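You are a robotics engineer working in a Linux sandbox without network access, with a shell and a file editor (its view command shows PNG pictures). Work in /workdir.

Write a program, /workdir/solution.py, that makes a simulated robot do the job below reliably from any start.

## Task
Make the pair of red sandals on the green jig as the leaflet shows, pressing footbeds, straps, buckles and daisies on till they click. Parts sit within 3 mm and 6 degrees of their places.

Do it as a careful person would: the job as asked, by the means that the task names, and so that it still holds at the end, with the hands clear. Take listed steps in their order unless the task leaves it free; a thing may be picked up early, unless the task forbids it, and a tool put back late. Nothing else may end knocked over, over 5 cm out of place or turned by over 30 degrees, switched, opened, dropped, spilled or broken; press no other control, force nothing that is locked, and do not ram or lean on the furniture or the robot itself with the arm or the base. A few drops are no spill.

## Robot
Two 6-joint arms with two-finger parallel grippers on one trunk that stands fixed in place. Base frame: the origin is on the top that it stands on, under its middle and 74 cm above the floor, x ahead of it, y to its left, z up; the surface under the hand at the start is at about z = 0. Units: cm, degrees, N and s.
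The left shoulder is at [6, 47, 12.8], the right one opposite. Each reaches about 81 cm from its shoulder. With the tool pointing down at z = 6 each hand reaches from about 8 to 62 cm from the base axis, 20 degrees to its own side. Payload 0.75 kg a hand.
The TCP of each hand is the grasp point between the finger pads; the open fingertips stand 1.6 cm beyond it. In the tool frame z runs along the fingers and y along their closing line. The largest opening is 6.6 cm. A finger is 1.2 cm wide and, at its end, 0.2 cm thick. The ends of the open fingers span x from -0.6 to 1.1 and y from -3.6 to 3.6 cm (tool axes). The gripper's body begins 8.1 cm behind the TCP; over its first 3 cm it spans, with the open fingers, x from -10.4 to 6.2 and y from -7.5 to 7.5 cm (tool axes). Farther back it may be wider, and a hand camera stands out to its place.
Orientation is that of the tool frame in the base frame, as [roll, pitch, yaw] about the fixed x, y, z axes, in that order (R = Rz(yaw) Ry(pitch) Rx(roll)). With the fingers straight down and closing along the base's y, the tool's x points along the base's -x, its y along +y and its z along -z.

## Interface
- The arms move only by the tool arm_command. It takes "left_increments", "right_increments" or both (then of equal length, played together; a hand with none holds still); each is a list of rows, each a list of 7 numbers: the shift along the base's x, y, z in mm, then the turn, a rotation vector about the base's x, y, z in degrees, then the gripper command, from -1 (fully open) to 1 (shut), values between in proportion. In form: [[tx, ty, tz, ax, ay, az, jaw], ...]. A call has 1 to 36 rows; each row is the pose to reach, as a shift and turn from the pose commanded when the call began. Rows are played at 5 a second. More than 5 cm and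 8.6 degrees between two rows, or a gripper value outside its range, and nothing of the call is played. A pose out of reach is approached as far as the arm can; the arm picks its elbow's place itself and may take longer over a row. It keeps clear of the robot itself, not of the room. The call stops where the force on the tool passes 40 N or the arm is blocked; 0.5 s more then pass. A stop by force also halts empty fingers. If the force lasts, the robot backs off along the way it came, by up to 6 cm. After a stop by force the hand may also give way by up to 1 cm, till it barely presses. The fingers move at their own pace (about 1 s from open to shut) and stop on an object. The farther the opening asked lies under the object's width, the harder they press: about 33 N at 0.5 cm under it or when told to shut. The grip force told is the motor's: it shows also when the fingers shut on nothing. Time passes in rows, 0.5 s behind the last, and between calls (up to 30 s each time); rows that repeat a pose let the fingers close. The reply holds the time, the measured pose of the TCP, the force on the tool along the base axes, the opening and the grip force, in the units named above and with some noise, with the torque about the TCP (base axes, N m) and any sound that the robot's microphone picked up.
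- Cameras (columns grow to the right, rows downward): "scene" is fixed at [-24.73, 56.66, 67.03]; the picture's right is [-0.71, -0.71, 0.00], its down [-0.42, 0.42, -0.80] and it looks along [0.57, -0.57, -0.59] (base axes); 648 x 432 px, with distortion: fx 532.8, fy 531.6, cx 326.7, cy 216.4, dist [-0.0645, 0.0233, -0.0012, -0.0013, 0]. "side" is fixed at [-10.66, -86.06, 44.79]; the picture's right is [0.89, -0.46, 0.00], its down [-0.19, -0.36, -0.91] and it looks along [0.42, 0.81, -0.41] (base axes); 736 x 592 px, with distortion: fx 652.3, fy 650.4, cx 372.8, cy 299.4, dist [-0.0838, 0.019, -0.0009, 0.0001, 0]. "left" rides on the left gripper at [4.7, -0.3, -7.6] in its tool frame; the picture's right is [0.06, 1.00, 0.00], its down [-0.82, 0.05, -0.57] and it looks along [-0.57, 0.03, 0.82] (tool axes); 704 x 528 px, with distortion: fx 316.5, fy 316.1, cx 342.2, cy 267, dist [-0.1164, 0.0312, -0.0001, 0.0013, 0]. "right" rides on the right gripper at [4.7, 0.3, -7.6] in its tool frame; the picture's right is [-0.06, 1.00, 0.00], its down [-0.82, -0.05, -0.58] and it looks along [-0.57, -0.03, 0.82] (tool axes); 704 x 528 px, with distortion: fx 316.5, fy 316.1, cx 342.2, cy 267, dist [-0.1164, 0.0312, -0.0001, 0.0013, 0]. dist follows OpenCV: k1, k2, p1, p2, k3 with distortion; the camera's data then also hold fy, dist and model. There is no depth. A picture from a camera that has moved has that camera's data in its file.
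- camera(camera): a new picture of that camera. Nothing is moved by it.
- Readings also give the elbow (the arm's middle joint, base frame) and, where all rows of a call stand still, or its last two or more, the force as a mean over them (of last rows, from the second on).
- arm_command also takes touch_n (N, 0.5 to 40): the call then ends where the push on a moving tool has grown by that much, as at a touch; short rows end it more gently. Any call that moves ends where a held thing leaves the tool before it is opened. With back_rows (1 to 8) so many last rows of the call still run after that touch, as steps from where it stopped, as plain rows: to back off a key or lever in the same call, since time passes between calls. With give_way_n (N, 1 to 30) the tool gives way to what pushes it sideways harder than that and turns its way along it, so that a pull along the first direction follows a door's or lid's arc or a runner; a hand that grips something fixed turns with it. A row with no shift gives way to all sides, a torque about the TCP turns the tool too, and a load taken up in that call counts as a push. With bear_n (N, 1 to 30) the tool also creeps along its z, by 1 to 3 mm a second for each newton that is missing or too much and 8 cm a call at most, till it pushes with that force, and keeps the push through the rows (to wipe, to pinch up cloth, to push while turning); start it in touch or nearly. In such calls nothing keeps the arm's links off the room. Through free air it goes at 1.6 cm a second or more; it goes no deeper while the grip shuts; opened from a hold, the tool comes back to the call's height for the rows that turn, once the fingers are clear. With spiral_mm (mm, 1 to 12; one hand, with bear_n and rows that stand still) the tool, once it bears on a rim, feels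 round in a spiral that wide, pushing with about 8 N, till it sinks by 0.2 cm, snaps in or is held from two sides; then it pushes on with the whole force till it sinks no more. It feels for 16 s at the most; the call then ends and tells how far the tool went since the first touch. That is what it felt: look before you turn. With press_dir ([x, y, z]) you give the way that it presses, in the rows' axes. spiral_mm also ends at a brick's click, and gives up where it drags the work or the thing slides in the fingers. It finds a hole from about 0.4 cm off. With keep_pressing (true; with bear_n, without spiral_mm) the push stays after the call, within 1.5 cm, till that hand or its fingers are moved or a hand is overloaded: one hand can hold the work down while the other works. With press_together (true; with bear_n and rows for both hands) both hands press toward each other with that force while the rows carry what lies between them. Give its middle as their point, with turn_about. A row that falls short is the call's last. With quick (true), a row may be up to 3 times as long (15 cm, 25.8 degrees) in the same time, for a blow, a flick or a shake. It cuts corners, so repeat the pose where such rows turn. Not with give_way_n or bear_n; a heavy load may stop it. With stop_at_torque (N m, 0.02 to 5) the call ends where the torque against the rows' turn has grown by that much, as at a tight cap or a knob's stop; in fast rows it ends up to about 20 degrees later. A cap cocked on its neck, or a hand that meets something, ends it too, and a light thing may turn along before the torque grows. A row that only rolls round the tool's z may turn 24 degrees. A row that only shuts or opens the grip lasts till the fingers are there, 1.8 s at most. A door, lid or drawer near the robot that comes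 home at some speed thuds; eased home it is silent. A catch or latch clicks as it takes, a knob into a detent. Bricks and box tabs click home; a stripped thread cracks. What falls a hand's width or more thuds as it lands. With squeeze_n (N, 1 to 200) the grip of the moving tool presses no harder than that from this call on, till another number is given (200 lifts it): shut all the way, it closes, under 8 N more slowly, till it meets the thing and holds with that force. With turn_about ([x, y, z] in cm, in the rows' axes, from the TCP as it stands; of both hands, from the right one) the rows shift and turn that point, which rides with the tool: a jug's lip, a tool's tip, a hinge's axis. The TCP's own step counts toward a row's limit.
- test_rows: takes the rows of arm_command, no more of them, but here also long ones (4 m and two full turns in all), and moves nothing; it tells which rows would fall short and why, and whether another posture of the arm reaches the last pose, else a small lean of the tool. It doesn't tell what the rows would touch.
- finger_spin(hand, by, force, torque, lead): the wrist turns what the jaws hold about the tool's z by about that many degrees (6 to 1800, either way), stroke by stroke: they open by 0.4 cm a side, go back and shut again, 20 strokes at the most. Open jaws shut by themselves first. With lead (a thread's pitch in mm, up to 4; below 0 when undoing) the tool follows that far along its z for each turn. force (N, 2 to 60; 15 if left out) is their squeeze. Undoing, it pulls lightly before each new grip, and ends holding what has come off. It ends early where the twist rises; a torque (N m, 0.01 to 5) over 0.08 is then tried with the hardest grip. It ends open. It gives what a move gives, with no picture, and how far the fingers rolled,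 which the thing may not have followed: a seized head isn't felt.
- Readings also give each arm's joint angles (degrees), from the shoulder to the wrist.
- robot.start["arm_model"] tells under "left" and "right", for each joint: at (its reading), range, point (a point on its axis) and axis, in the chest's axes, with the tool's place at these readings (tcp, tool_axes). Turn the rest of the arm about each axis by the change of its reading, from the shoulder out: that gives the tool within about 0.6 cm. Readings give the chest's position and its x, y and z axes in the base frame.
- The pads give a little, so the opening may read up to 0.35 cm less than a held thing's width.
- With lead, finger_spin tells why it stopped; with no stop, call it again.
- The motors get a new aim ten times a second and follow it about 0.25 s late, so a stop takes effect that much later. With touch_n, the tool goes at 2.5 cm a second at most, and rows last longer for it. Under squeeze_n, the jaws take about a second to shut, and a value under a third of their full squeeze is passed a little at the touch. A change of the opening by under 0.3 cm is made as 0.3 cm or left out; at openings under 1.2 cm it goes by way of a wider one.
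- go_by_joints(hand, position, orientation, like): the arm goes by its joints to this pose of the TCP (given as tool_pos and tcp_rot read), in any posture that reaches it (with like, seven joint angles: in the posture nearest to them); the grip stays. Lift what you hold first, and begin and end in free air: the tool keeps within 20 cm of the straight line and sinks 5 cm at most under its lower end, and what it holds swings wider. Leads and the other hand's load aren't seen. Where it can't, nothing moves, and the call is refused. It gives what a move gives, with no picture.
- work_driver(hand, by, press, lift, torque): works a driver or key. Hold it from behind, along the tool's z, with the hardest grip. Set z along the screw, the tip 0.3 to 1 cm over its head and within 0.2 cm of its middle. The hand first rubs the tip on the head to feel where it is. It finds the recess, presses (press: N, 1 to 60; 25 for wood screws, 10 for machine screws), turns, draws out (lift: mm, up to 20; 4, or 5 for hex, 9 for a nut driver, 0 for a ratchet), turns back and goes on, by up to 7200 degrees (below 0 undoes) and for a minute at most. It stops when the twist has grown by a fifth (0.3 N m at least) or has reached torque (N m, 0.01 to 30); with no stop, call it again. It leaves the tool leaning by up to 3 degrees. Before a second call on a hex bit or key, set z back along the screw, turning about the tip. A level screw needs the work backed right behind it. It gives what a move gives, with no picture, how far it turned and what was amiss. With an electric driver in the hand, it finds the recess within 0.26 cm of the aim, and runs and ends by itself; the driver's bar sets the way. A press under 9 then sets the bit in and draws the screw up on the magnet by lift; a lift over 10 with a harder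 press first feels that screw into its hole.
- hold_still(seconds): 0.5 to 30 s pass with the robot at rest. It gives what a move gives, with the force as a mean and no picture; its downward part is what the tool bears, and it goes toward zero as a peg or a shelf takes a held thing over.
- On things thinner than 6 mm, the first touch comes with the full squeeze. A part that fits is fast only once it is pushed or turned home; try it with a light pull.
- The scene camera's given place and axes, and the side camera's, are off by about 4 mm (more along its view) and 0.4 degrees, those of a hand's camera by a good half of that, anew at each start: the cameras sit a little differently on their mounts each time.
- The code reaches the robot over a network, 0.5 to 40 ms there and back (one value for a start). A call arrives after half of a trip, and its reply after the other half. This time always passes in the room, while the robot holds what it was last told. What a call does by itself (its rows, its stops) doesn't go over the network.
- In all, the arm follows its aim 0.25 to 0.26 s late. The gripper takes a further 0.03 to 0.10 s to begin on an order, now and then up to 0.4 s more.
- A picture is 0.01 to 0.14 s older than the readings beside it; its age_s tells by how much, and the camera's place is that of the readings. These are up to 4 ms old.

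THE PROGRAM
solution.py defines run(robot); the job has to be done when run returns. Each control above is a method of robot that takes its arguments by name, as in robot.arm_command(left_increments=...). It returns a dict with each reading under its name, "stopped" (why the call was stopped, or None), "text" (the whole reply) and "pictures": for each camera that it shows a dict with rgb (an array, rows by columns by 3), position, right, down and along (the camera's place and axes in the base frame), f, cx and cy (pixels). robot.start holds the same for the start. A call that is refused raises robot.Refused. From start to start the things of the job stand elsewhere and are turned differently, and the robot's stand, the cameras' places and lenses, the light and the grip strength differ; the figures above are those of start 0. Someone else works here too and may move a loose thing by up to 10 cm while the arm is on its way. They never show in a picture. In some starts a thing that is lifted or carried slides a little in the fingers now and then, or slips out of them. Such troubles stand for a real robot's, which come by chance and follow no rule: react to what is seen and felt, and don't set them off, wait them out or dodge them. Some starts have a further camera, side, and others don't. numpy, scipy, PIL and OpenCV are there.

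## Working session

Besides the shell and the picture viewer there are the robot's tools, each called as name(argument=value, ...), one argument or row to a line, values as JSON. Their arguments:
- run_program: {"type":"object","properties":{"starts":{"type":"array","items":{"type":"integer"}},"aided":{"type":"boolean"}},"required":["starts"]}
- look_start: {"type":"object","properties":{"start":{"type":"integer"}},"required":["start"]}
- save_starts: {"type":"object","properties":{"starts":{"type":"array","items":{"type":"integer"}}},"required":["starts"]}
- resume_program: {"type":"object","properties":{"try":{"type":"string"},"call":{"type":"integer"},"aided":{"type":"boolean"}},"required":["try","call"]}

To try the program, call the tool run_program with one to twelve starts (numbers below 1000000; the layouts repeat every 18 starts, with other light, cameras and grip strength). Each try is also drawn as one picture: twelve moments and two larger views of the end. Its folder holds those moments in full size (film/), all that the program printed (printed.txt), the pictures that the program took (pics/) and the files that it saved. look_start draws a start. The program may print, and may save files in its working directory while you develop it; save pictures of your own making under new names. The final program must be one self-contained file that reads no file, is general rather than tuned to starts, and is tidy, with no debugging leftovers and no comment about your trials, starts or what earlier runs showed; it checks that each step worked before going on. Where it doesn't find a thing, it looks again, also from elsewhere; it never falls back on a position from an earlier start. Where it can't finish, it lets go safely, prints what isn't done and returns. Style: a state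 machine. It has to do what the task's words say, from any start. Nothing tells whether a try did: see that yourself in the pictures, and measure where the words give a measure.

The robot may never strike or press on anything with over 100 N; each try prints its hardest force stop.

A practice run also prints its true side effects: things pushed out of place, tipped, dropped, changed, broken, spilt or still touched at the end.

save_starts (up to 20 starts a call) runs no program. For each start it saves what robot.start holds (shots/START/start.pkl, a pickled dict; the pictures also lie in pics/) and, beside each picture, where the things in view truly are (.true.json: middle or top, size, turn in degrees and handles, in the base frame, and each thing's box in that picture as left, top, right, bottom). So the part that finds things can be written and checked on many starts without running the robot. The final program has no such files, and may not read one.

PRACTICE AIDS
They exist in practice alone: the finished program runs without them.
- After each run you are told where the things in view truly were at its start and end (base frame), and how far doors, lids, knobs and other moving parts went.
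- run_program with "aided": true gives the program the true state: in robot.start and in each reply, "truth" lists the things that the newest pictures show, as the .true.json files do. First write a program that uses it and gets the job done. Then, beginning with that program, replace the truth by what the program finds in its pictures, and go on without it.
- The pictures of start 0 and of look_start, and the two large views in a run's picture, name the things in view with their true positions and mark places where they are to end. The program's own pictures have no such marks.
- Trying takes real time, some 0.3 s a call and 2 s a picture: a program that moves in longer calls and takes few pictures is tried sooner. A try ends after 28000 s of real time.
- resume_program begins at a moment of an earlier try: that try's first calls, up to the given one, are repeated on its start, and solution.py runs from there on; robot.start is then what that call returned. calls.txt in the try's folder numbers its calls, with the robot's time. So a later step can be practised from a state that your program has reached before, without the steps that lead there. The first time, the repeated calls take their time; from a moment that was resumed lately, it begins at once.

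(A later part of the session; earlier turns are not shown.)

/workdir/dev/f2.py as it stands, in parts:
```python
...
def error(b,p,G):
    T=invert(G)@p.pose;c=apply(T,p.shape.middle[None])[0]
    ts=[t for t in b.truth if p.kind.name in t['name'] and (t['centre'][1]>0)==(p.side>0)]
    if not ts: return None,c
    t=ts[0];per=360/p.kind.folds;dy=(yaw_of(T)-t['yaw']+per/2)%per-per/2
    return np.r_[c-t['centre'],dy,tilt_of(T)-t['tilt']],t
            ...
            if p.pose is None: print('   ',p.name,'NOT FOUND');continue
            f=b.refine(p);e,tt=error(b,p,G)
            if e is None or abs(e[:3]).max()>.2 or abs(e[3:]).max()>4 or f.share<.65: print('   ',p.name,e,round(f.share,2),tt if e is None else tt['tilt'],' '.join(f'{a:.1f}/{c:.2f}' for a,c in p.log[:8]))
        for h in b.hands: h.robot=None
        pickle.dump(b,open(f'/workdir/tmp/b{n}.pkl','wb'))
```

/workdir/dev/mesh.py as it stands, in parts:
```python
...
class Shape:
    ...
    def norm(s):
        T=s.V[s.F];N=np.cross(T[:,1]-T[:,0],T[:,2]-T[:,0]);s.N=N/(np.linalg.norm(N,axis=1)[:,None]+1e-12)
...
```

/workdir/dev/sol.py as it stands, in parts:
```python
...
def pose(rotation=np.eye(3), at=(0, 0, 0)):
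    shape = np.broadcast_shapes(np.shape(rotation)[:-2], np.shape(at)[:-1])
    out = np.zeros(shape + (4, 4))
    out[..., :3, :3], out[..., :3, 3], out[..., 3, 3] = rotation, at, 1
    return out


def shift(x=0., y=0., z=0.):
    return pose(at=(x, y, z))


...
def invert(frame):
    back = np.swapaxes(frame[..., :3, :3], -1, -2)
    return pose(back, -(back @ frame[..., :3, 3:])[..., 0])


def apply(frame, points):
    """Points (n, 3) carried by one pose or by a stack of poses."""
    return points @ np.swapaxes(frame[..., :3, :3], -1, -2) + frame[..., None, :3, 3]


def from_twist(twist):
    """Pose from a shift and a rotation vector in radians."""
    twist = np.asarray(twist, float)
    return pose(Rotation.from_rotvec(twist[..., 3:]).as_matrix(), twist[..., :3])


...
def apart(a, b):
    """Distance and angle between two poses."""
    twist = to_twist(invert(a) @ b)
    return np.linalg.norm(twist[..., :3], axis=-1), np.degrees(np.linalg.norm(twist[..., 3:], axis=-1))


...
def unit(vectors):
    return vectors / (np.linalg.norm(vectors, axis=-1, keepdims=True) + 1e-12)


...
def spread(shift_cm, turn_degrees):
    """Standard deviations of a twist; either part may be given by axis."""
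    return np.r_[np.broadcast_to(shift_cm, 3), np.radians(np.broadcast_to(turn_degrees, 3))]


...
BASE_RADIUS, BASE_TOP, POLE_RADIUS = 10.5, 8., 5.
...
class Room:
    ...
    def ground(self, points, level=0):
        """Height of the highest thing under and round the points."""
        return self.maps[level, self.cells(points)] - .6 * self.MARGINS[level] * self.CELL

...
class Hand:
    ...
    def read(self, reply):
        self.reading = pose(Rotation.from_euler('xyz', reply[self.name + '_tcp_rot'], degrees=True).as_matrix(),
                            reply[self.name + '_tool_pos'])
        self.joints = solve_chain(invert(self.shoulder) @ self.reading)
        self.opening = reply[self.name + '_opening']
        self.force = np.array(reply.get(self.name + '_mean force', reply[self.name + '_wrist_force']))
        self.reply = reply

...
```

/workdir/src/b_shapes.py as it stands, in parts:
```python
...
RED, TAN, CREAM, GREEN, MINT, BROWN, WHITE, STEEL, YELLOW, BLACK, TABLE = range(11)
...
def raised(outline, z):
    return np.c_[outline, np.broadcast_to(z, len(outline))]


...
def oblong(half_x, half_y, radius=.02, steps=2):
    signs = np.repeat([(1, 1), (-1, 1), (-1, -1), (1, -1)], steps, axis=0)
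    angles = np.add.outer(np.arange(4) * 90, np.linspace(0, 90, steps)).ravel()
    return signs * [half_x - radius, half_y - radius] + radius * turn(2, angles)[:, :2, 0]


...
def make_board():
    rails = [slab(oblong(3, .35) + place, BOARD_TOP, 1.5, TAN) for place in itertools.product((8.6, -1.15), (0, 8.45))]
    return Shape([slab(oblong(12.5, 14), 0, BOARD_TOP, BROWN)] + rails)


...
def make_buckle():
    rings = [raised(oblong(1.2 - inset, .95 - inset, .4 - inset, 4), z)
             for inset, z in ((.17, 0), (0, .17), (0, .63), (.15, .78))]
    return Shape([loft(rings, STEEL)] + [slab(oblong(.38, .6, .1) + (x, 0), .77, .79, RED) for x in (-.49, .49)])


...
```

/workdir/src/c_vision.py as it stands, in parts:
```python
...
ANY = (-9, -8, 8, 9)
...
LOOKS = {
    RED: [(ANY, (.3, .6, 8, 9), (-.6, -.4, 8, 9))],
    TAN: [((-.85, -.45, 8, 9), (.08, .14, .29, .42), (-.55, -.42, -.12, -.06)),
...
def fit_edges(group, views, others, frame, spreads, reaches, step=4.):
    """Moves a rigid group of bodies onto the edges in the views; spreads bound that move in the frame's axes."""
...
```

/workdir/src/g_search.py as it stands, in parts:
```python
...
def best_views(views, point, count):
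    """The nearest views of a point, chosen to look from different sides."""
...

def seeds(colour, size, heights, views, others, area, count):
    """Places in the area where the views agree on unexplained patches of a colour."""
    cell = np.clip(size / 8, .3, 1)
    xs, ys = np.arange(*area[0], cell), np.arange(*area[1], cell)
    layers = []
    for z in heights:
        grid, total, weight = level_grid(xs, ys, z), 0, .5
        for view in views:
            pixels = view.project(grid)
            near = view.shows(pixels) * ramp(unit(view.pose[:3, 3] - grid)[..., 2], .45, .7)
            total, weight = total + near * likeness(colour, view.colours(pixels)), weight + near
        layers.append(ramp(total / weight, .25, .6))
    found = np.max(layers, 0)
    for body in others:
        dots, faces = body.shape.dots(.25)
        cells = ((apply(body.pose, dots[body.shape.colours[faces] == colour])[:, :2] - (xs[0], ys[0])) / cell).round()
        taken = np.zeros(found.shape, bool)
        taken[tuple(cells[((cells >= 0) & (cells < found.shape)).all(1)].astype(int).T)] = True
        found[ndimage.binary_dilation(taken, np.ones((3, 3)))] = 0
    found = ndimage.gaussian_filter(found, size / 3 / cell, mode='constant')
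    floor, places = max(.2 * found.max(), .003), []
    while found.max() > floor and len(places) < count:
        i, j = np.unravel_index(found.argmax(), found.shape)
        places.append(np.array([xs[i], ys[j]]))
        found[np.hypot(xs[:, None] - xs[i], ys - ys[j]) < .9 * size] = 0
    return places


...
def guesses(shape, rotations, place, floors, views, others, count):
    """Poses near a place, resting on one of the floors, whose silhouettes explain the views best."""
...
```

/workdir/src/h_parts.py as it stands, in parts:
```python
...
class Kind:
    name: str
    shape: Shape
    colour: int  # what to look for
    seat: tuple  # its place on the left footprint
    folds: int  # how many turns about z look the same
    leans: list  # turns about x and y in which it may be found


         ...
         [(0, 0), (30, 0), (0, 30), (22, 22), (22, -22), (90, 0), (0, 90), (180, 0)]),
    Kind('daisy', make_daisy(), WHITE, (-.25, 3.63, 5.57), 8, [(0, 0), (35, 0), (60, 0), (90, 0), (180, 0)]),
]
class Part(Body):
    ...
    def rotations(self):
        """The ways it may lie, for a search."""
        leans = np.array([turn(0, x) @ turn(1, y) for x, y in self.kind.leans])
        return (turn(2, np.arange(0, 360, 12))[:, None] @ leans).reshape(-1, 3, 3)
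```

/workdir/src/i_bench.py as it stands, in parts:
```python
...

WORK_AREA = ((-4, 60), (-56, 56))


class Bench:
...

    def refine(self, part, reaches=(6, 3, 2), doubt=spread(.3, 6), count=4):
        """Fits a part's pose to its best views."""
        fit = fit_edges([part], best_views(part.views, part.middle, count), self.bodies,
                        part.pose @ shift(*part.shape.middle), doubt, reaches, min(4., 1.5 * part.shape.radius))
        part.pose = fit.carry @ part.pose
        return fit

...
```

View /workdir/tmp/a.png

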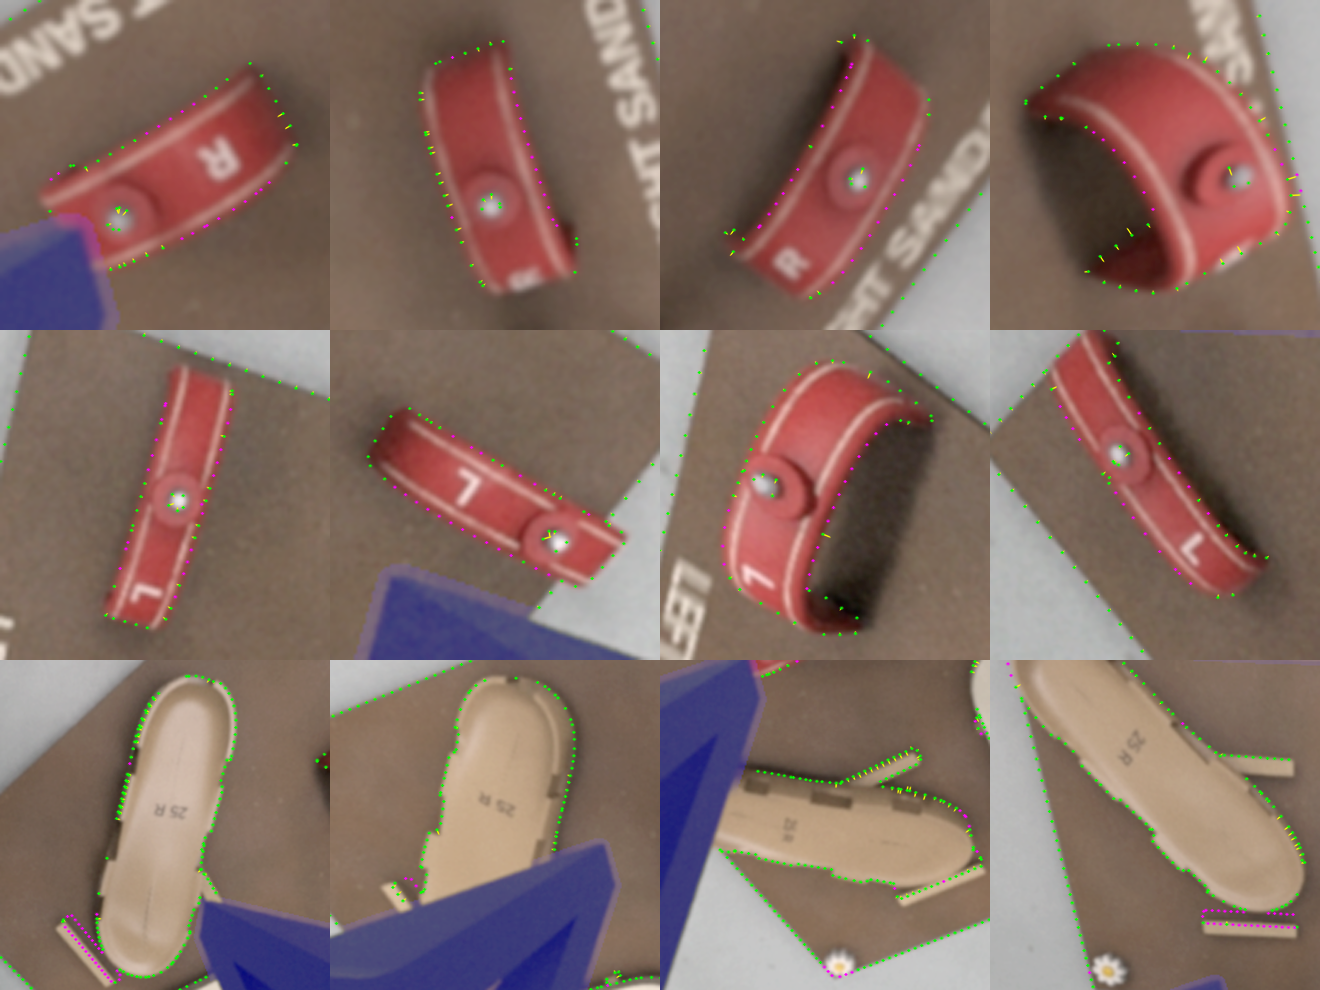

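```bash
cd /workdir; python - <<'E'
def sub(f,a,b):
    s=open(f).read();assert a in s,(f,a);open(f,'w').write(s.replace(a,b))
sub('src/b_shapes.py','(0, 8.45))]','(0, 9.2))]')
sub('src/c_vision.py',"    RED: [(ANY, (.3, .6, 8, 9), (-.6, -.4, 8, 9))],","    RED: [(ANY, (.3, .6, 8, 9), (-.6, -.4, 8, 9)), ((-.9, -.6, 8, 9), (.24, .38, 8, 9), (-.19, -.12, 8, 9))],")
sub('src/g_search.py',"def seeds(colour, size, heights, views, others, area, count):","def seeds(colour, size, heights, views, others, area, count, room=None):")
sub('src/g_search.py',"    found = np.max(layers, 0)\n","    found = np.max(layers, 0) * (room.ground(grid, 3) < BASE_TOP - .5 if room else 1)\n")
sub('src/g_search.py',"floor, places = max(.2 * found.max(), .003), []","floor, places = max(.1 * found.max(), .01), []")
sub('src/h_parts.py',"    colour: int  # what to look for","    colours: tuple  # what to look for")
s=open('src/h_parts.py').read()
for c in('CREAM','TAN','RED'): s=s.replace(f' {c}, (',f' ({c},), (')
s=s.replace(' WHITE, (',' (YELLOW, WHITE), (').replace("make_buckle(), (RED,)","make_buckle(), (RED, STEEL)")
open('src/h_parts.py','w').write(s)
s=open('src/i_bench.py').read()
a=s.index('    def refine(')
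s=s[:a]+'''    def refine(self, part, reaches=(6, 3, 2), doubt=(.3, 6), count=4):
        """Fits a part's pose to its best views; doubt says how far off it may be, in cm and degrees."""
        fit = fit_edges([part], best_views(part.views, part.middle, count), self.bodies, shift(*part.middle),
                        spread(*doubt), reaches, min(4., 1.5 * part.shape.radius))
        part.pose = fit.carry @ part.pose
        return fit

    def measure(self, part, reaches=(6, 3, 2), doubt=(.3, 6)):
        """Like refine, but takes a part to lie flat unless the pictures speak against it."""
        free, leaning = self.refine(part, reaches, doubt), part.pose
        up = unit(part.pose[2, :3] * (abs(part.pose[2, :3]) == abs(part.pose[2, :3]).max()))
        if up @ part.pose[2, :3] > np.cos(np.radians(14)):
            middle = shift(*part.middle)
            part.pose = middle @ from_twist(np.r_[0, 0, 0, np.cross(part.pose[:3, :3] @ up, (0, 0, 1))]) @ invert(
                middle) @ part.pose
            flat = self.refine(part, (4, 3, 2), (.2, (.2, .2, 4)))
            if flat.share > free.share - .04:
                return flat
        part.pose = leaning
        return free

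    def find(self, part, views, area):
        """Searches these views for a part, within the area; it has no pose afterwards if it isn't there."""
        part.pose, part.on_jig, part.views = None, None, list(views)
        others, room, size = self.bodies, self.room(), part.shape.radius
        part.log = []
        for colour in part.kind.colours:
            trials = []
            for place in seeds(colour, size, np.arange(.6, min(5, 3 * size), .7), views, others, area, 8, room):
                grounds = room.ground(raised(place + oblong(size / 2, size / 2, size / 3), 0)).round(1)
                floors = np.percentile(grounds, [0, 50, 100], method='nearest').clip(0, np.median(grounds) + .9)
                trials += guesses(part.shape, part.rotations(), place, np.unique(floors),
                                  best_views(views, np.r_[place, 2], 5), others, 6)
            fits = []
            for score, part.pose in sorted(trials, key=lambda trial: -trial[0])[:14]:
                fits.append((self.refine(part, (8, 5, 3, 2), (.5, 12), 5).share, part.pose))
                part.log.append((score, fits[-1][0], part.pose))
            share, part.pose = max(fits, key=lambda fit: fit[0], default=(0, None))
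            if share > GOOD_FIT:
                self.measure(part)
                return True
        part.pose = None
        return False
'''
s=s.replace("WORK_AREA = ((-4, 60), (-56, 56))","WORK_AREA = ((-4, 60), (-56, 56))\nGOOD_FIT = .5")
open('src/i_bench.py','w').write(s)
s=open('dev/f2.py').read()
s=s.replace("f=b.refine(p);","f=b.measure(p);").replace("abs(e[:3]).max()>.2 or abs(e[3:]).max()>4 or f.share<.65","abs(e[:3]).max()>.27 or abs(e[3:]).max()>3 or f.share<.72 or second>f.share-.15")
s=s.replace("e,tt=error(b,p,G)\n","e,tt=error(b,p,G)\n            second=max([c for a,c,T in p.log if np.linalg.norm(apply(T,p.shape.middle[None])-p.middle)>.7 or (p.kind.folds==1 and apart(T,p.pose)[1]>40) or T[:3,2]@p.pose[:3,2]<.7]+[0])\n")
s=s.replace("' '.join(f'{a:.1f}/{c:.2f}' for a,c in p.log[:8])","'second',round(second,2)")
open('dev/f2.py','w').write(s)
E
python build.py; cd dev; export OMP_NUM_THREADS=1; (python f2.py 126 127 128 132 133 > ../tmp/o1.txt 2>&1 &  python f2.py 135 137 138 139 > ../tmp/o2.txt 2>&1; wait); cat ../tmp/o1.txt ../tmp/o2.txt
```

```text
126 55 t 4 45
    left outsole [ 0.1  -0.04  0.34  0.07 10.24] 0.83 0 second 0.41
    left buckle [ 0.01  0.11 -0.07  0.13  0.02] 0.67 0 second 0.54
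    right buckle [  0.06  -0.19   0.08   0.09 179.99] 0.86 0 second 0.9
127 56 t 4 39
    right instep strap [-0.06 -0.18  0.12  0.15  0.01] 0.57 0 second 0.35
    left buckle [-0.01  0.16  0.02 -0.06  0.01] 0.83 0 second 0.78
    right buckle NOT FOUND
128 55 t 3 42
    left buckle [-0.07  0.09  0.05 -0.07  0.03] 0.77 0 second 0.65
    right buckle [-0.01 -0.13  0.02 -1.57  2.28] 0.78 30 second 0.76
132 51 t 3 41
    left toe strap [ 0.03  0.13  0.09 -0.24  0.02] 0.58 0 second 0.42
    right toe strap [-0.1  -0.2   0.03  0.18  3.17] 0.7 90 second 0.49
    left buckle [-0.01  0.08  0.09  0.5   0.02] 0.89 0 second 0.77
    right buckle [ 0.01 -0.17  0.02  0.22  0.02] 0.87 0 second 0.86
    left daisy [  0.05   0.16   0.11 -11.36  -0.78] 0.8 45 second 0
133 54 t 3 38
    right instep strap [-0.05 -0.14  0.11 -0.25  0.04] 0.67 0 second 0.44
    left buckle [0.01 0.18 0.09 0.22 0.03] 0.86 0 second 0.84
    right buckle [-0.01 -0.14  0.02  0.36  0.02] 0.85 0 second 0.86
    right daisy NOT FOUND
135 54 t 3 43
    right instep strap [-0.06 -0.14  0.07 -0.18  0.  ] 0.62 0 second 0.43
    left buckle [-0.05  0.16 -0.    0.55  0.03] 0.71 0 second 0.72
    right buckle [-0.04 -0.16  0.08  0.31  0.02] 0.86 0 second 0.78
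137 53 t 4 42
138 55 t 3 47
    left instep strap [-0.04  0.17  0.08  0.15  0.04] 0.6 0 second 0.47
    right instep strap [-0.04 -0.11  0.1  -0.09  0.07] 0.67 0 second 0.45
    left buckle [-0.    0.19 -0.05 -1.6   0.01] 0.76 0 second 0.73
    right buckle [-0.03 -0.12  0.02  0.5   0.03] 0.84 0 second 0.86
139 53 t 3 36
    left instep strap [-0.09  0.11  0.03  0.15  0.02] 0.7 0 second 0.39
    right instep strap [-0.06 -0.19  0.07  0.19  0.02] 0.64 0 second 0.37
    left buckle [-0.1   0.12  0.   -0.38  0.01] 0.85 0 second 0.75
    right buckle [ 0.07 -0.19 -0.02  0.55  0.  ] 0.78 0 second 0.84
```

```bash
cd /workdir && ls -la . src dev tmp | head -100 && wc -l src/*.py && cat build.py
```

```text
.:
total 108
drwxr-xr-x  9 agent agent  4096 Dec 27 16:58 .
drwxr-xr-x 22 root  root   4096 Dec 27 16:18 ..
-rw-r--r--  1 agent agent   318 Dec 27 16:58 build.py
drwxr-xr-x  3 agent agent  4096 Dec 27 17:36 dev
drwxr-xr-x  2 agent agent  4096 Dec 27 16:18 pics
drwxr-xr-x 21 agent agent  4096 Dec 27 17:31 runs
drwxr-xr-x 27 agent agent  4096 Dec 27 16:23 shots
-rw-r--r--  1 agent agent 59361 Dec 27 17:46 solution.py
drwxr-xr-x  2 agent agent  4096 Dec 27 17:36 src
drwxr-xr-x  3 agent agent  4096 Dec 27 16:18 start0
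drwxr-xr-x  2 agent agent  4096 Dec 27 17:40 tmp
-rw-r--r--  1 agent agent  1007 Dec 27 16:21 tools.py

dev:
total 232
drwxr-xr-x 3 agent agent  4096 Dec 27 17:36 .
drwxr-xr-x 9 agent agent  4096 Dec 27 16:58 ..
-rw-r--r-- 1 agent agent  1310 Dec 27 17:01 P.json
drwxr-xr-x 2 agent agent  4096 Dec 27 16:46 __pycache__
-rw-r--r-- 1 agent agent   505 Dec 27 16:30 an1.py
-rw-r--r-- 1 agent agent  4492 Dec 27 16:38 ba.py
-rw-r--r-- 1 agent agent  2445 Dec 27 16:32 base0.py
-rw-r--r-- 1 agent agent  1904 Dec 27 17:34 c1.py
-rw-r--r-- 1 agent agent   936 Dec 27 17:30 cov.py
-rw-r--r-- 1 agent agent  1498 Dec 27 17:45 d.py
-rw-r--r-- 1 agent agent  2101 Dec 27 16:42 e1.py
-rw-r--r-- 1 agent agent  1587 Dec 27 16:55 e10.py
-rw-r--r-- 1 agent agent   708 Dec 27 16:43 e2.py
-rw-r--r-- 1 agent agent   486 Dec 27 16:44 e3.py
-rw-r--r-- 1 agent agent  1542 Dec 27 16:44 e4.py
-rw-r--r-- 1 agent agent   774 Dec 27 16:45 e5.py
-rw-r--r-- 1 agent agent  2869 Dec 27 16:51 e6.py
-rw-r--r-- 1 agent agent   446 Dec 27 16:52 e7.py
-rw-r--r-- 1 agent agent   524 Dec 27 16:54 e8.py
-rw-r--r-- 1 agent agent   657 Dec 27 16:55 e9.py
-rw-r--r-- 1 agent agent  2692 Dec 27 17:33 f1.py
-rw-r--r-- 1 agent agent  2522 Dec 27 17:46 f2.py
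-rw-r--r-- 1 agent agent   277 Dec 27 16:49 g1.py
-rw-r--r-- 1 agent agent   897 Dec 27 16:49 g2.py
-rw-r--r-- 1 agent agent  3638 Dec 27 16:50 g3.py
-rw-r--r-- 1 agent agent  2053 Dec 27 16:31 j1.py
-rw-r--r-- 1 agent agent  1108 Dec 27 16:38 j2.py
-rw-r--r-- 1 agent agent  1864 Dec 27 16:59 j3.py
-rw-r--r-- 1 agent agent  1308 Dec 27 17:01 j4.py
-rw-r--r-- 1 agent agent   584 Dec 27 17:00 j5.py
-rw-r--r-- 1 agent agent   528 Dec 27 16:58 k1.py
-rw-r--r-- 1 agent agent  2394 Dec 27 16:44 kin0.py
-rw-r--r-- 1 agent agent   305 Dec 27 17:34 kinds.py
-rw-r--r-- 1 agent agent  8805 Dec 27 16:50 mesh.py
-rw-r--r-- 1 agent agent   343 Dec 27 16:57 s1.py
-rw-r--r-- 1 agent agent  6308 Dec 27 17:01 shp.py
-rw-r--r-- 1 agent agent 59361 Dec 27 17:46 sol.py
-rw-r--r-- 1 agent agent  1842 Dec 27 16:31 vis0.py
-rw-r--r-- 1 agent agent  1218 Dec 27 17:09 x1.py
-rw-r--r-- 1 agent agent  1597 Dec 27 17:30 x2.py

src:
total 80
drwxr-xr-x 2 agent agent  4096 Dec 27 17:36 .
drwxr-xr-x 9 agent agent  4096 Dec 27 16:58 ..
-rw-r--r-- 1 agent agent  3242 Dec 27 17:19 a_geometry.py
-rw-r--r-- 1 agent agent  9943 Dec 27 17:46 b_shapes.py
-rw-r--r-- 1 agent agent 11818 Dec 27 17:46 c_vision.py
-rw-r--r-- 1 agent agent  7515 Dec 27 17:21 d_kinematics.py
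-rw-r--r-- 1 agent agent  3467 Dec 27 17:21 e_room.py
-rw-r--r-- 1 agent agent  8997 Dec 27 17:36 f_hand.py
-rw-r--r-- 1 agent agent  5654 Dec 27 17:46 g_search.py
-rw-r--r-- 1 agent agent  1947 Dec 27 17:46 h_parts.py
-rw-r--r-- 1 agent agent  6762 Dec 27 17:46 i_bench.py

tmp:
total 819348
drwxr-xr-x 2 agent agent     4096 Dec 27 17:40 .
drwxr-xr-x 9 agent agent     4096 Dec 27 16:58 ..
-rw-r--r-- 1 agent agent    14042 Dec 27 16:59 T006.pkl
-rw-r--r-- 1 agent agent    16361 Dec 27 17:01 T006b.pkl
-rw-r--r-- 1 agent agent  1383283 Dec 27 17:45 a.png
-rw-r--r-- 1 agent agent  3851824 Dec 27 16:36 b.png
-rw-r--r-- 1 agent agent 47762884 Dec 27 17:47 b126.pkl
-rw-r--r-- 1 agent agent 47758534 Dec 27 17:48 b127.pkl
-rw-r--r-- 1 agent agent 47759377 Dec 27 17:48 b128.pkl
-rw-r--r-- 1 agent agent 47761533 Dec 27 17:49 b132.pkl
-rw-r--r-- 1 agent agent 47757519 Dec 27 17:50 b133.pkl
-rw-r--r-- 1 agent agent 47759289 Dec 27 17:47 b135.pkl
-rw-r--r-- 1 agent agent 47757964 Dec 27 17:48 b137.pkl
-rw-r--r-- 1 agent agent 47760167 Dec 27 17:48 b138.pkl
-rw-r--r-- 1 agent agent 47760442 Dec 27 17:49 b139.pkl
-rw-r--r-- 1 agent agent  5957904 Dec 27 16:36 c.png
-rw-r--r-- 1 agent agent   141088 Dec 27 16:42 cal005.pkl
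-rw-r--r-- 1 agent agent 17424248 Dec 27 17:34 col.npy
-rw-r--r-- 1 agent agent      200 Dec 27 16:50 finger.npy
-rw-r--r-- 1 agent agent     1155 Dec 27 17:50 o1.txt
-rw-r--r-- 1 agent agent      827 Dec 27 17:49 o2.txt
-rw-r--r-- 1 agent agent   780849 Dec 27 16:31 ortho.png
-rw-r--r-- 1 agent agent 42168184 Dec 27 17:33 s126.pkl
-rw-r--r-- 1 agent agent 42168027 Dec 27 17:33 s127.pkl
-rw-r--r-- 1 agent agent 42168184 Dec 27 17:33 s128.pkl
  103 src/a_geometry.py
  203 src/b_shapes.py
  220 src/c_vision.py
  143 src/d_kinematics.py
   63 src/e_room.py
  169 src/f_hand.py
  101 src/g_search.py
   40 src/h_parts.py
  129 src/i_bench.py
 1171 total
import glob,sys
def text(extra=(),upto=None):
    files=sorted(glob.glob('/workdir/src/*.py'))
    return '\n\n\n'.join(open(f).read().strip('\n') for f in files+list(extra))+'\n'
if __name__=='__main__':
    open('/workdir/dev/sol.py','w').write(text())
    open('/workdir/solution.py','w').write(text(sys.argv[1:]))
```

```bash
cd /workdir && cat src/a_geometry.py src/b_shapes.py
```

```text
"""Makes the pair of sandals on the jig, in the order of the leaflet.

The hand cameras are calibrated on the fingers, the jig and the boards; every
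part is found by fitting its mesh to the edges in the pictures.  A state machine
then looks, plans, picks, carries, seats and checks one part after the other.
Units are cm, degrees and N; poses are 4 x 4 matrices.
"""
import copy
import functools
import itertools
from dataclasses import dataclass, field

import cv2
import numpy as np
from scipy import ndimage
from scipy.interpolate import CubicSpline
from scipy.spatial.transform import Rotation


# ---------------------------------------------------------------- geometry

def turn(axis, degrees):
    """Rotation matrices about the x, y or z axis (0, 1, 2)."""
    angle = np.radians(degrees)
    out = np.zeros(np.shape(angle) + (3, 3))
    i, j = (axis + 1) % 3, (axis + 2) % 3
    out[..., axis, axis] = 1
    out[..., i, i] = out[..., j, j] = np.cos(angle)
    out[..., j, i] = np.sin(angle)
    out[..., i, j] = -np.sin(angle)
    return out


def pose(rotation=np.eye(3), at=(0, 0, 0)):
    shape = np.broadcast_shapes(np.shape(rotation)[:-2], np.shape(at)[:-1])
    out = np.zeros(shape + (4, 4))
    out[..., :3, :3], out[..., :3, 3], out[..., 3, 3] = rotation, at, 1
    return out


def shift(x=0., y=0., z=0.):
    return pose(at=(x, y, z))


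def level_pose(x, y, z, yaw):
    return pose(turn(2, yaw), np.stack(np.broadcast_arrays(x, y, z), -1))


def invert(frame):
    back = np.swapaxes(frame[..., :3, :3], -1, -2)
    return pose(back, -(back @ frame[..., :3, 3:])[..., 0])


def apply(frame, points):
    """Points (n, 3) carried by one pose or by a stack of poses."""
    return points @ np.swapaxes(frame[..., :3, :3], -1, -2) + frame[..., None, :3, 3]


def from_twist(twist):
    """Pose from a shift and a rotation vector in radians."""
    twist = np.asarray(twist, float)
    return pose(Rotation.from_rotvec(twist[..., 3:]).as_matrix(), twist[..., :3])


def to_twist(frame):
    return np.concatenate([frame[..., :3, 3], Rotation.from_matrix(frame[..., :3, :3]).as_rotvec()], -1)


def apart(a, b):
    """Distance and angle between two poses."""
    twist = to_twist(invert(a) @ b)
    return np.linalg.norm(twist[..., :3], axis=-1), np.degrees(np.linalg.norm(twist[..., 3:], axis=-1))


def between(a, b, shares):
    """Poses on the straight way from a to b."""
    return a @ from_twist(np.multiply.outer(shares, to_twist(invert(a) @ b)))


def yaw_of(frame):
    return np.degrees(np.arctan2(frame[..., 1, 0], frame[..., 0, 0]))


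def tilt_of(frame):
    return np.degrees(np.arccos(np.clip(frame[..., 2, 2], -1, 1)))


def unit(vectors):
    return vectors / (np.linalg.norm(vectors, axis=-1, keepdims=True) + 1e-12)


def ramp(x, zero, one):
    return np.clip((x - zero) / (one - zero), 0, 1)


def spread(shift_cm, turn_degrees):
    """Standard deviations of a twist; either part may be given by axis."""
    return np.r_[np.broadcast_to(shift_cm, 3), np.radians(np.broadcast_to(turn_degrees, 3))]


def down(yaw=0., pitch=0.):
    """Tool rotation with the fingers down, leaning by pitch away from the camera."""
    return turn(2, yaw) @ turn(1, -np.asarray(pitch, float)) @ np.diag([-1., 1., -1.])
# ---------------------------------------------------------------- shapes
# Left parts; x runs across the foot, y from heel to toe, z up from the underside.

RED, TAN, CREAM, GREEN, MINT, BROWN, WHITE, STEEL, YELLOW, BLACK, TABLE = range(11)
SOLE = [(-.04, -8.32), (1.53, -7.66), (2.32, -5.81), (2.45, -2.93), (2.59, -.86), (3, 1.89), (3.1, 4.46),
        (2.44, 7.18), (.66, 8.37), (-1.55, 7.5), (-2.87, 5.22), (-3.17, 2.57), (-2.9, .07), (-2.58, -3.21),
        (-2.39, -5.91), (-1.64, -7.65)]
PINS = [(1.61, -8.23), (3.49, 1.87), (2.94, 7.29), (-2.94, 6.3), (-3.58, 1.91), (-1.68, -8.23)]
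PEGS = [(.06, -5.23), (.06, 3.55)]
NOTCHES = [(-5.15, -3.88, 2.16, -2.24), (-1.63, .64, 2.23, -2.44), (2.79, 4.47, 2.84, -2.77)]
FOOTPRINT = np.array([-5.48, .27, 1.7])
BOARD_TOP = .8


class Shape:
    """A mesh made of closed solids, each given as corners, triangles and colour."""

    def __init__(self, solids):
        self.solids = solids
        starts = np.cumsum([0] + [len(corners) for corners, _, _ in solids])
        self.corners = np.vstack([corners for corners, _, _ in solids])
        self.faces = np.vstack([faces + start for start, (_, faces, _) in zip(starts, solids)])
        self.colours = np.concatenate([[colour] * len(faces) for _, faces, colour in solids])
        a, b, c = np.swapaxes(self.corners[self.faces], 0, 1)
        self.areas = np.linalg.norm(np.cross(b - a, c - a), axis=1) / 2
        self.normals = unit(np.cross(b - a, c - a))
        halves = self.faces[:, [0, 1, 1, 2, 2, 0]].reshape(-1, 2)
        order = np.lexsort((halves.max(1), halves.min(1)))
        self.edges, self.edge_faces = halves[order[::2]], order.reshape(-1, 2) // 3
        low, high = self.corners.min(0), self.corners.max(0)
        self.middle, self.radius = (low + high) / 2, np.linalg.norm(self.corners - (low + high) / 2, axis=1).max()

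    def mirrored(self):
        return Shape([(corners * [-1, 1, 1], faces[:, ::-1], colour) for corners, faces, colour in self.solids])

    @functools.lru_cache(maxsize=None)
    def dots(self, gap):
        """Points about a gap apart all over the surface, with their faces."""
        count = int(self.areas.sum() / gap ** 2)
        steps = np.arange(count) + .5
        faces = np.searchsorted(np.cumsum(self.areas), steps * gap ** 2)
        along, across = np.sqrt(steps * .7548777 % 1)[:, None], (steps * .5698403 % 1)[:, None]
        a, b, c = np.swapaxes(self.corners[self.faces[faces]], 0, 1)
        return a + along * (b - a + across * (c - b)), faces


def cross2(a, b):
    return a[..., 0] * b[..., 1] - a[..., 1] * b[..., 0]


def triangulate(outline):
    """Triangles that fill a counter-clockwise outline, by clipping ears."""
    left, triangles = list(range(len(outline))), []
    while len(left) > 3:
        points = outline[left]
        before, after = np.roll(points, 1, 0), np.roll(points, -1, 0)
        for k in np.argsort(np.linalg.norm(before - after, axis=1)):
            a, b, c = before[k], points[k], after[k]
            inside = np.min([cross2(q - p, points - p) for p, q in ((a, b), (b, c), (c, a))], axis=0) > 1e-9
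            if cross2(b - a, c - b) > 1e-9 and not inside.any():
                break
        triangles.append([left[k - 1], left[k], left[(k + 1) % len(left)]])
        left.pop(k)
    return np.array(triangles + [left])


def loft(rings, colour, cap=None):
    """A solid through rings that run counter-clockwise as seen from the last one."""
    rings = np.asarray(rings, float)
    count, size = rings.shape[:2]
    a = np.arange((count - 1) * size)
    b = a - a % size + (a + 1) % size
    cap = np.array([[0, k, k + 1] for k in range(1, size - 1)]) if cap is None else cap
    faces = np.vstack([np.c_[a, b, b + size], np.c_[a, b + size, a + size], cap[:, ::-1], cap + (count - 1) * size])
    return rings.reshape(-1, 3), faces, colour


def raised(outline, z):
    return np.c_[outline, np.broadcast_to(z, len(outline))]


def slab(outline, bottom, top, colour):
    return loft([raised(outline, bottom), raised(outline, top)], colour, triangulate(outline))


def spindle(centre, profile, colour, sides=12):
    circle = turn(2, np.arange(sides) * 360 / sides)[:, :2, 0]
    return loft([raised(centre + radius * circle, z) for radius, z in profile], colour)


def oblong(half_x, half_y, radius=.02, steps=2):
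    signs = np.repeat([(1, 1), (-1, 1), (-1, -1), (1, -1)], steps, axis=0)
    angles = np.add.outer(np.arange(4) * 90, np.linspace(0, 90, steps)).ravel()
    return signs * [half_x - radius, half_y - radius] + radius * turn(2, angles)[:, :2, 0]


def outward(path):
    along = unit(np.gradient(path, axis=0))
    return np.c_[along[:, 1], -along[:, 0]]


def sole_outline(grow=0., count=64):
    curve = CubicSpline(np.arange(len(SOLE) + 1), SOLE + SOLE[:1], bc_type='periodic')
    path = curve(np.arange(-1, count + 1) * len(SOLE) / count)
    return (path + grow * outward(path))[1:-1]


def band(path, sections):
    """Rings round a flat path; a section lies along the path's normal and across its plane."""
    return np.concatenate([path[:, None] + sections[..., :1] * outward(path)[:, None], sections[..., 1:]], -1)


def make_jig():
    top = FOOTPRINT[2]
    left = Shape([slab(sole_outline() + FOOTPRINT[:2], top - .01, top + .01, MINT)]
                 + [spindle(pin + FOOTPRINT[:2], [(.2, top), (.2, 2.3), (.06, 2.5)], STEEL, 6) for pin in PINS])
    return Shape([slab(oblong(11.5, 10.75, .1), 0, top, GREEN)] + left.solids + left.mirrored().solids)


def make_board():
    rails = [slab(oblong(3, .35) + place, BOARD_TOP, 1.5, TAN) for place in itertools.product((8.6, -1.15), (0, 9.2))]
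    return Shape([slab(oblong(12.5, 14), 0, BOARD_TOP, BROWN)] + rails)


def make_outsole():
    pegs = [spindle(peg, [(.36, .8), (.36, 1.4), (.28, 1.5)], CREAM) for peg in PEGS]
    return Shape([slab(sole_outline(.09), 0, .91, CREAM)] + pegs)


def make_footbed():
    outline = sole_outline(-.05, 256)
    tip = outline[:, 1].argmax()
    sides = []
    for side, (sign, rim) in enumerate(((1, outline[:tip + 1]), (-1, outline[:tip - 1:-1]))):
        rim = rim[sign * rim[:, 0] > .66 * (rim[:, 1] < 0) - 9 * (rim[:, 1] >= 0)]
        length = np.r_[0, np.cumsum(np.linalg.norm(np.diff(rim, axis=0), axis=1))]
        ends = np.reshape([-9, *np.array(NOTCHES)[:, :2].ravel(), 9], (4, 2))
        points = [(sign * .66, -7.97)]
        for k, count in enumerate((7, 3, 3, 9)):
            at = np.linspace(*np.interp(ends[k], rim[:, 1], length), count)
            points += zip(np.interp(at, length, rim[:, 0]), np.interp(at, length, rim[:, 1]))
            points += [(notch[2 + side], y) for notch in NOTCHES[k:k + 1] for y in notch[:2]]
        sides.append(np.array(points))
    notched = np.vstack([sides[0], sides[1][-2::-1]])
    return Shape([slab(sole_outline(-.05), 0, .85, TAN), slab(notched, .85, 1.75, TAN)])


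def make_heel_strap():
    half = np.array([(2.4, 1.08), (2.19, -.46), (1.58, -1.37), (.78, -1.87)])
    knots = np.vstack([half * [-1, 1], (0, -2.03), half[::-1]])
    length = np.r_[0, np.cumsum(np.linalg.norm(np.diff(knots, axis=0), axis=1))]
    bow = CubicSpline(length, knots, bc_type=((1, [0, -1]), (1, [0, 1])))(np.linspace(0, length[-1], 21))
    path = np.vstack([(-2.4, 2.2), bow, (2.4, 2.2)])
    section = oblong(.19, .825, .17, 3) + (0, 3.775)
    solids = [loft(band(path, np.tile(section, (len(path), 1, 1)))[:, ::-1], RED)]
    for place, size, tip in (((2.4, 1.6), (.19, .6), (.5, .8)), ((-2.4, 1.6), (.19, .6), (.5, .8)),
                             ((0, -2.03), (.6, .19), (.8, .5))):
        leg = oblong(*size)
        solids.append(loft([raised(leg * tip + place, 0), raised(leg + place, .21), raised(leg + place, 3.25)], RED))
    return Shape(solids)


def make_arch(half_span, spring, radii, half_width, slant, boss_top):
    """A strap over the foot: straight legs up to the spring, then a bow with these radii."""
    angles = np.linspace(0, 180, 23)
    radius = CubicSpline(np.linspace(0, 180, 11), [half_span, *radii, half_span], bc_type='clamped')(angles)
    bow = radius[:, None] * turn(2, angles)[:, :2, 0] + (0, spring)
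    path = np.vstack([(half_span, 0), (half_span, .3), bow, (-half_span, .3), (-half_span, 0)])
    sections = np.tile(oblong(.18, half_width, .14, 3), (len(path), 1, 1))
    sections[[0, -1]] *= (.9, 1 - .18 / half_width)
    rings = band(path, sections)[..., [0, 2, 1]]
    rings[..., 2] -= slant * rings[..., 1] * ramp(path[:, 1:], spring, path[:, 1].max())
    stud = [(r, boss_top + z) for r, z in ((.15, -.1), (.21, .27), (.17, .4), (.06, .48))]
    return Shape([loft(rings, RED), spindle((STUD_X, 0), [(.64, boss_top - .5), (.64, boss_top)], RED, 14),
                  spindle((STUD_X, 0), stud, STEEL, 10)])


def make_buckle():
    rings = [raised(oblong(1.2 - inset, .95 - inset, .4 - inset, 4), z)
             for inset, z in ((.17, 0), (0, .17), (0, .63), (.15, .78))]
    return Shape([loft(rings, STEEL)] + [slab(oblong(.38, .6, .1) + (x, 0), .77, .79, RED) for x in (-.49, .49)])


def make_daisy():
    angles = np.add.outer(np.arange(8) * 45, [-22.5, -12, -5, 5, 12]).ravel()
    petals = np.tile([.68, .87, .99, .99, .87], 8)[:, None] * turn(2, angles)[:, :2, 0]
    return Shape([slab(petals, 0, .72, WHITE), spindle((0, 0), [(.4, .7), (.4, .8), (.24, .87), (.05, .9)], YELLOW)])


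def finger_rings(sections, opening):
    """Rings of the finger on the tool's +y side; a section is z and the limits of x and y."""
    return np.array([[(x0, y0, z), (x1, y0, z), (x1, y1, z), (x0, y1, z)]
                     for z, x0, x1, y0, y1 in sections]) + (0, .987 * opening / 2, 0)


def make_fingers(sections, opening):
    rings = finger_rings(sections, opening)
    return Shape([loft(rings, BLACK), loft(rings[:, ::-1] * [1, -1, 1], BLACK)])


STUD_X = -.29
FINGERTIP = [(-3.2, -1.94, 1.76, .49, 2.3), (1.6, -.16, .83, 0, .15)]
FINGER = [(-6.2, -2.6, 2.8, .2, 5.6), (-4.2, -2.3, 2.1, .5, 3.4)] + FINGERTIP
```

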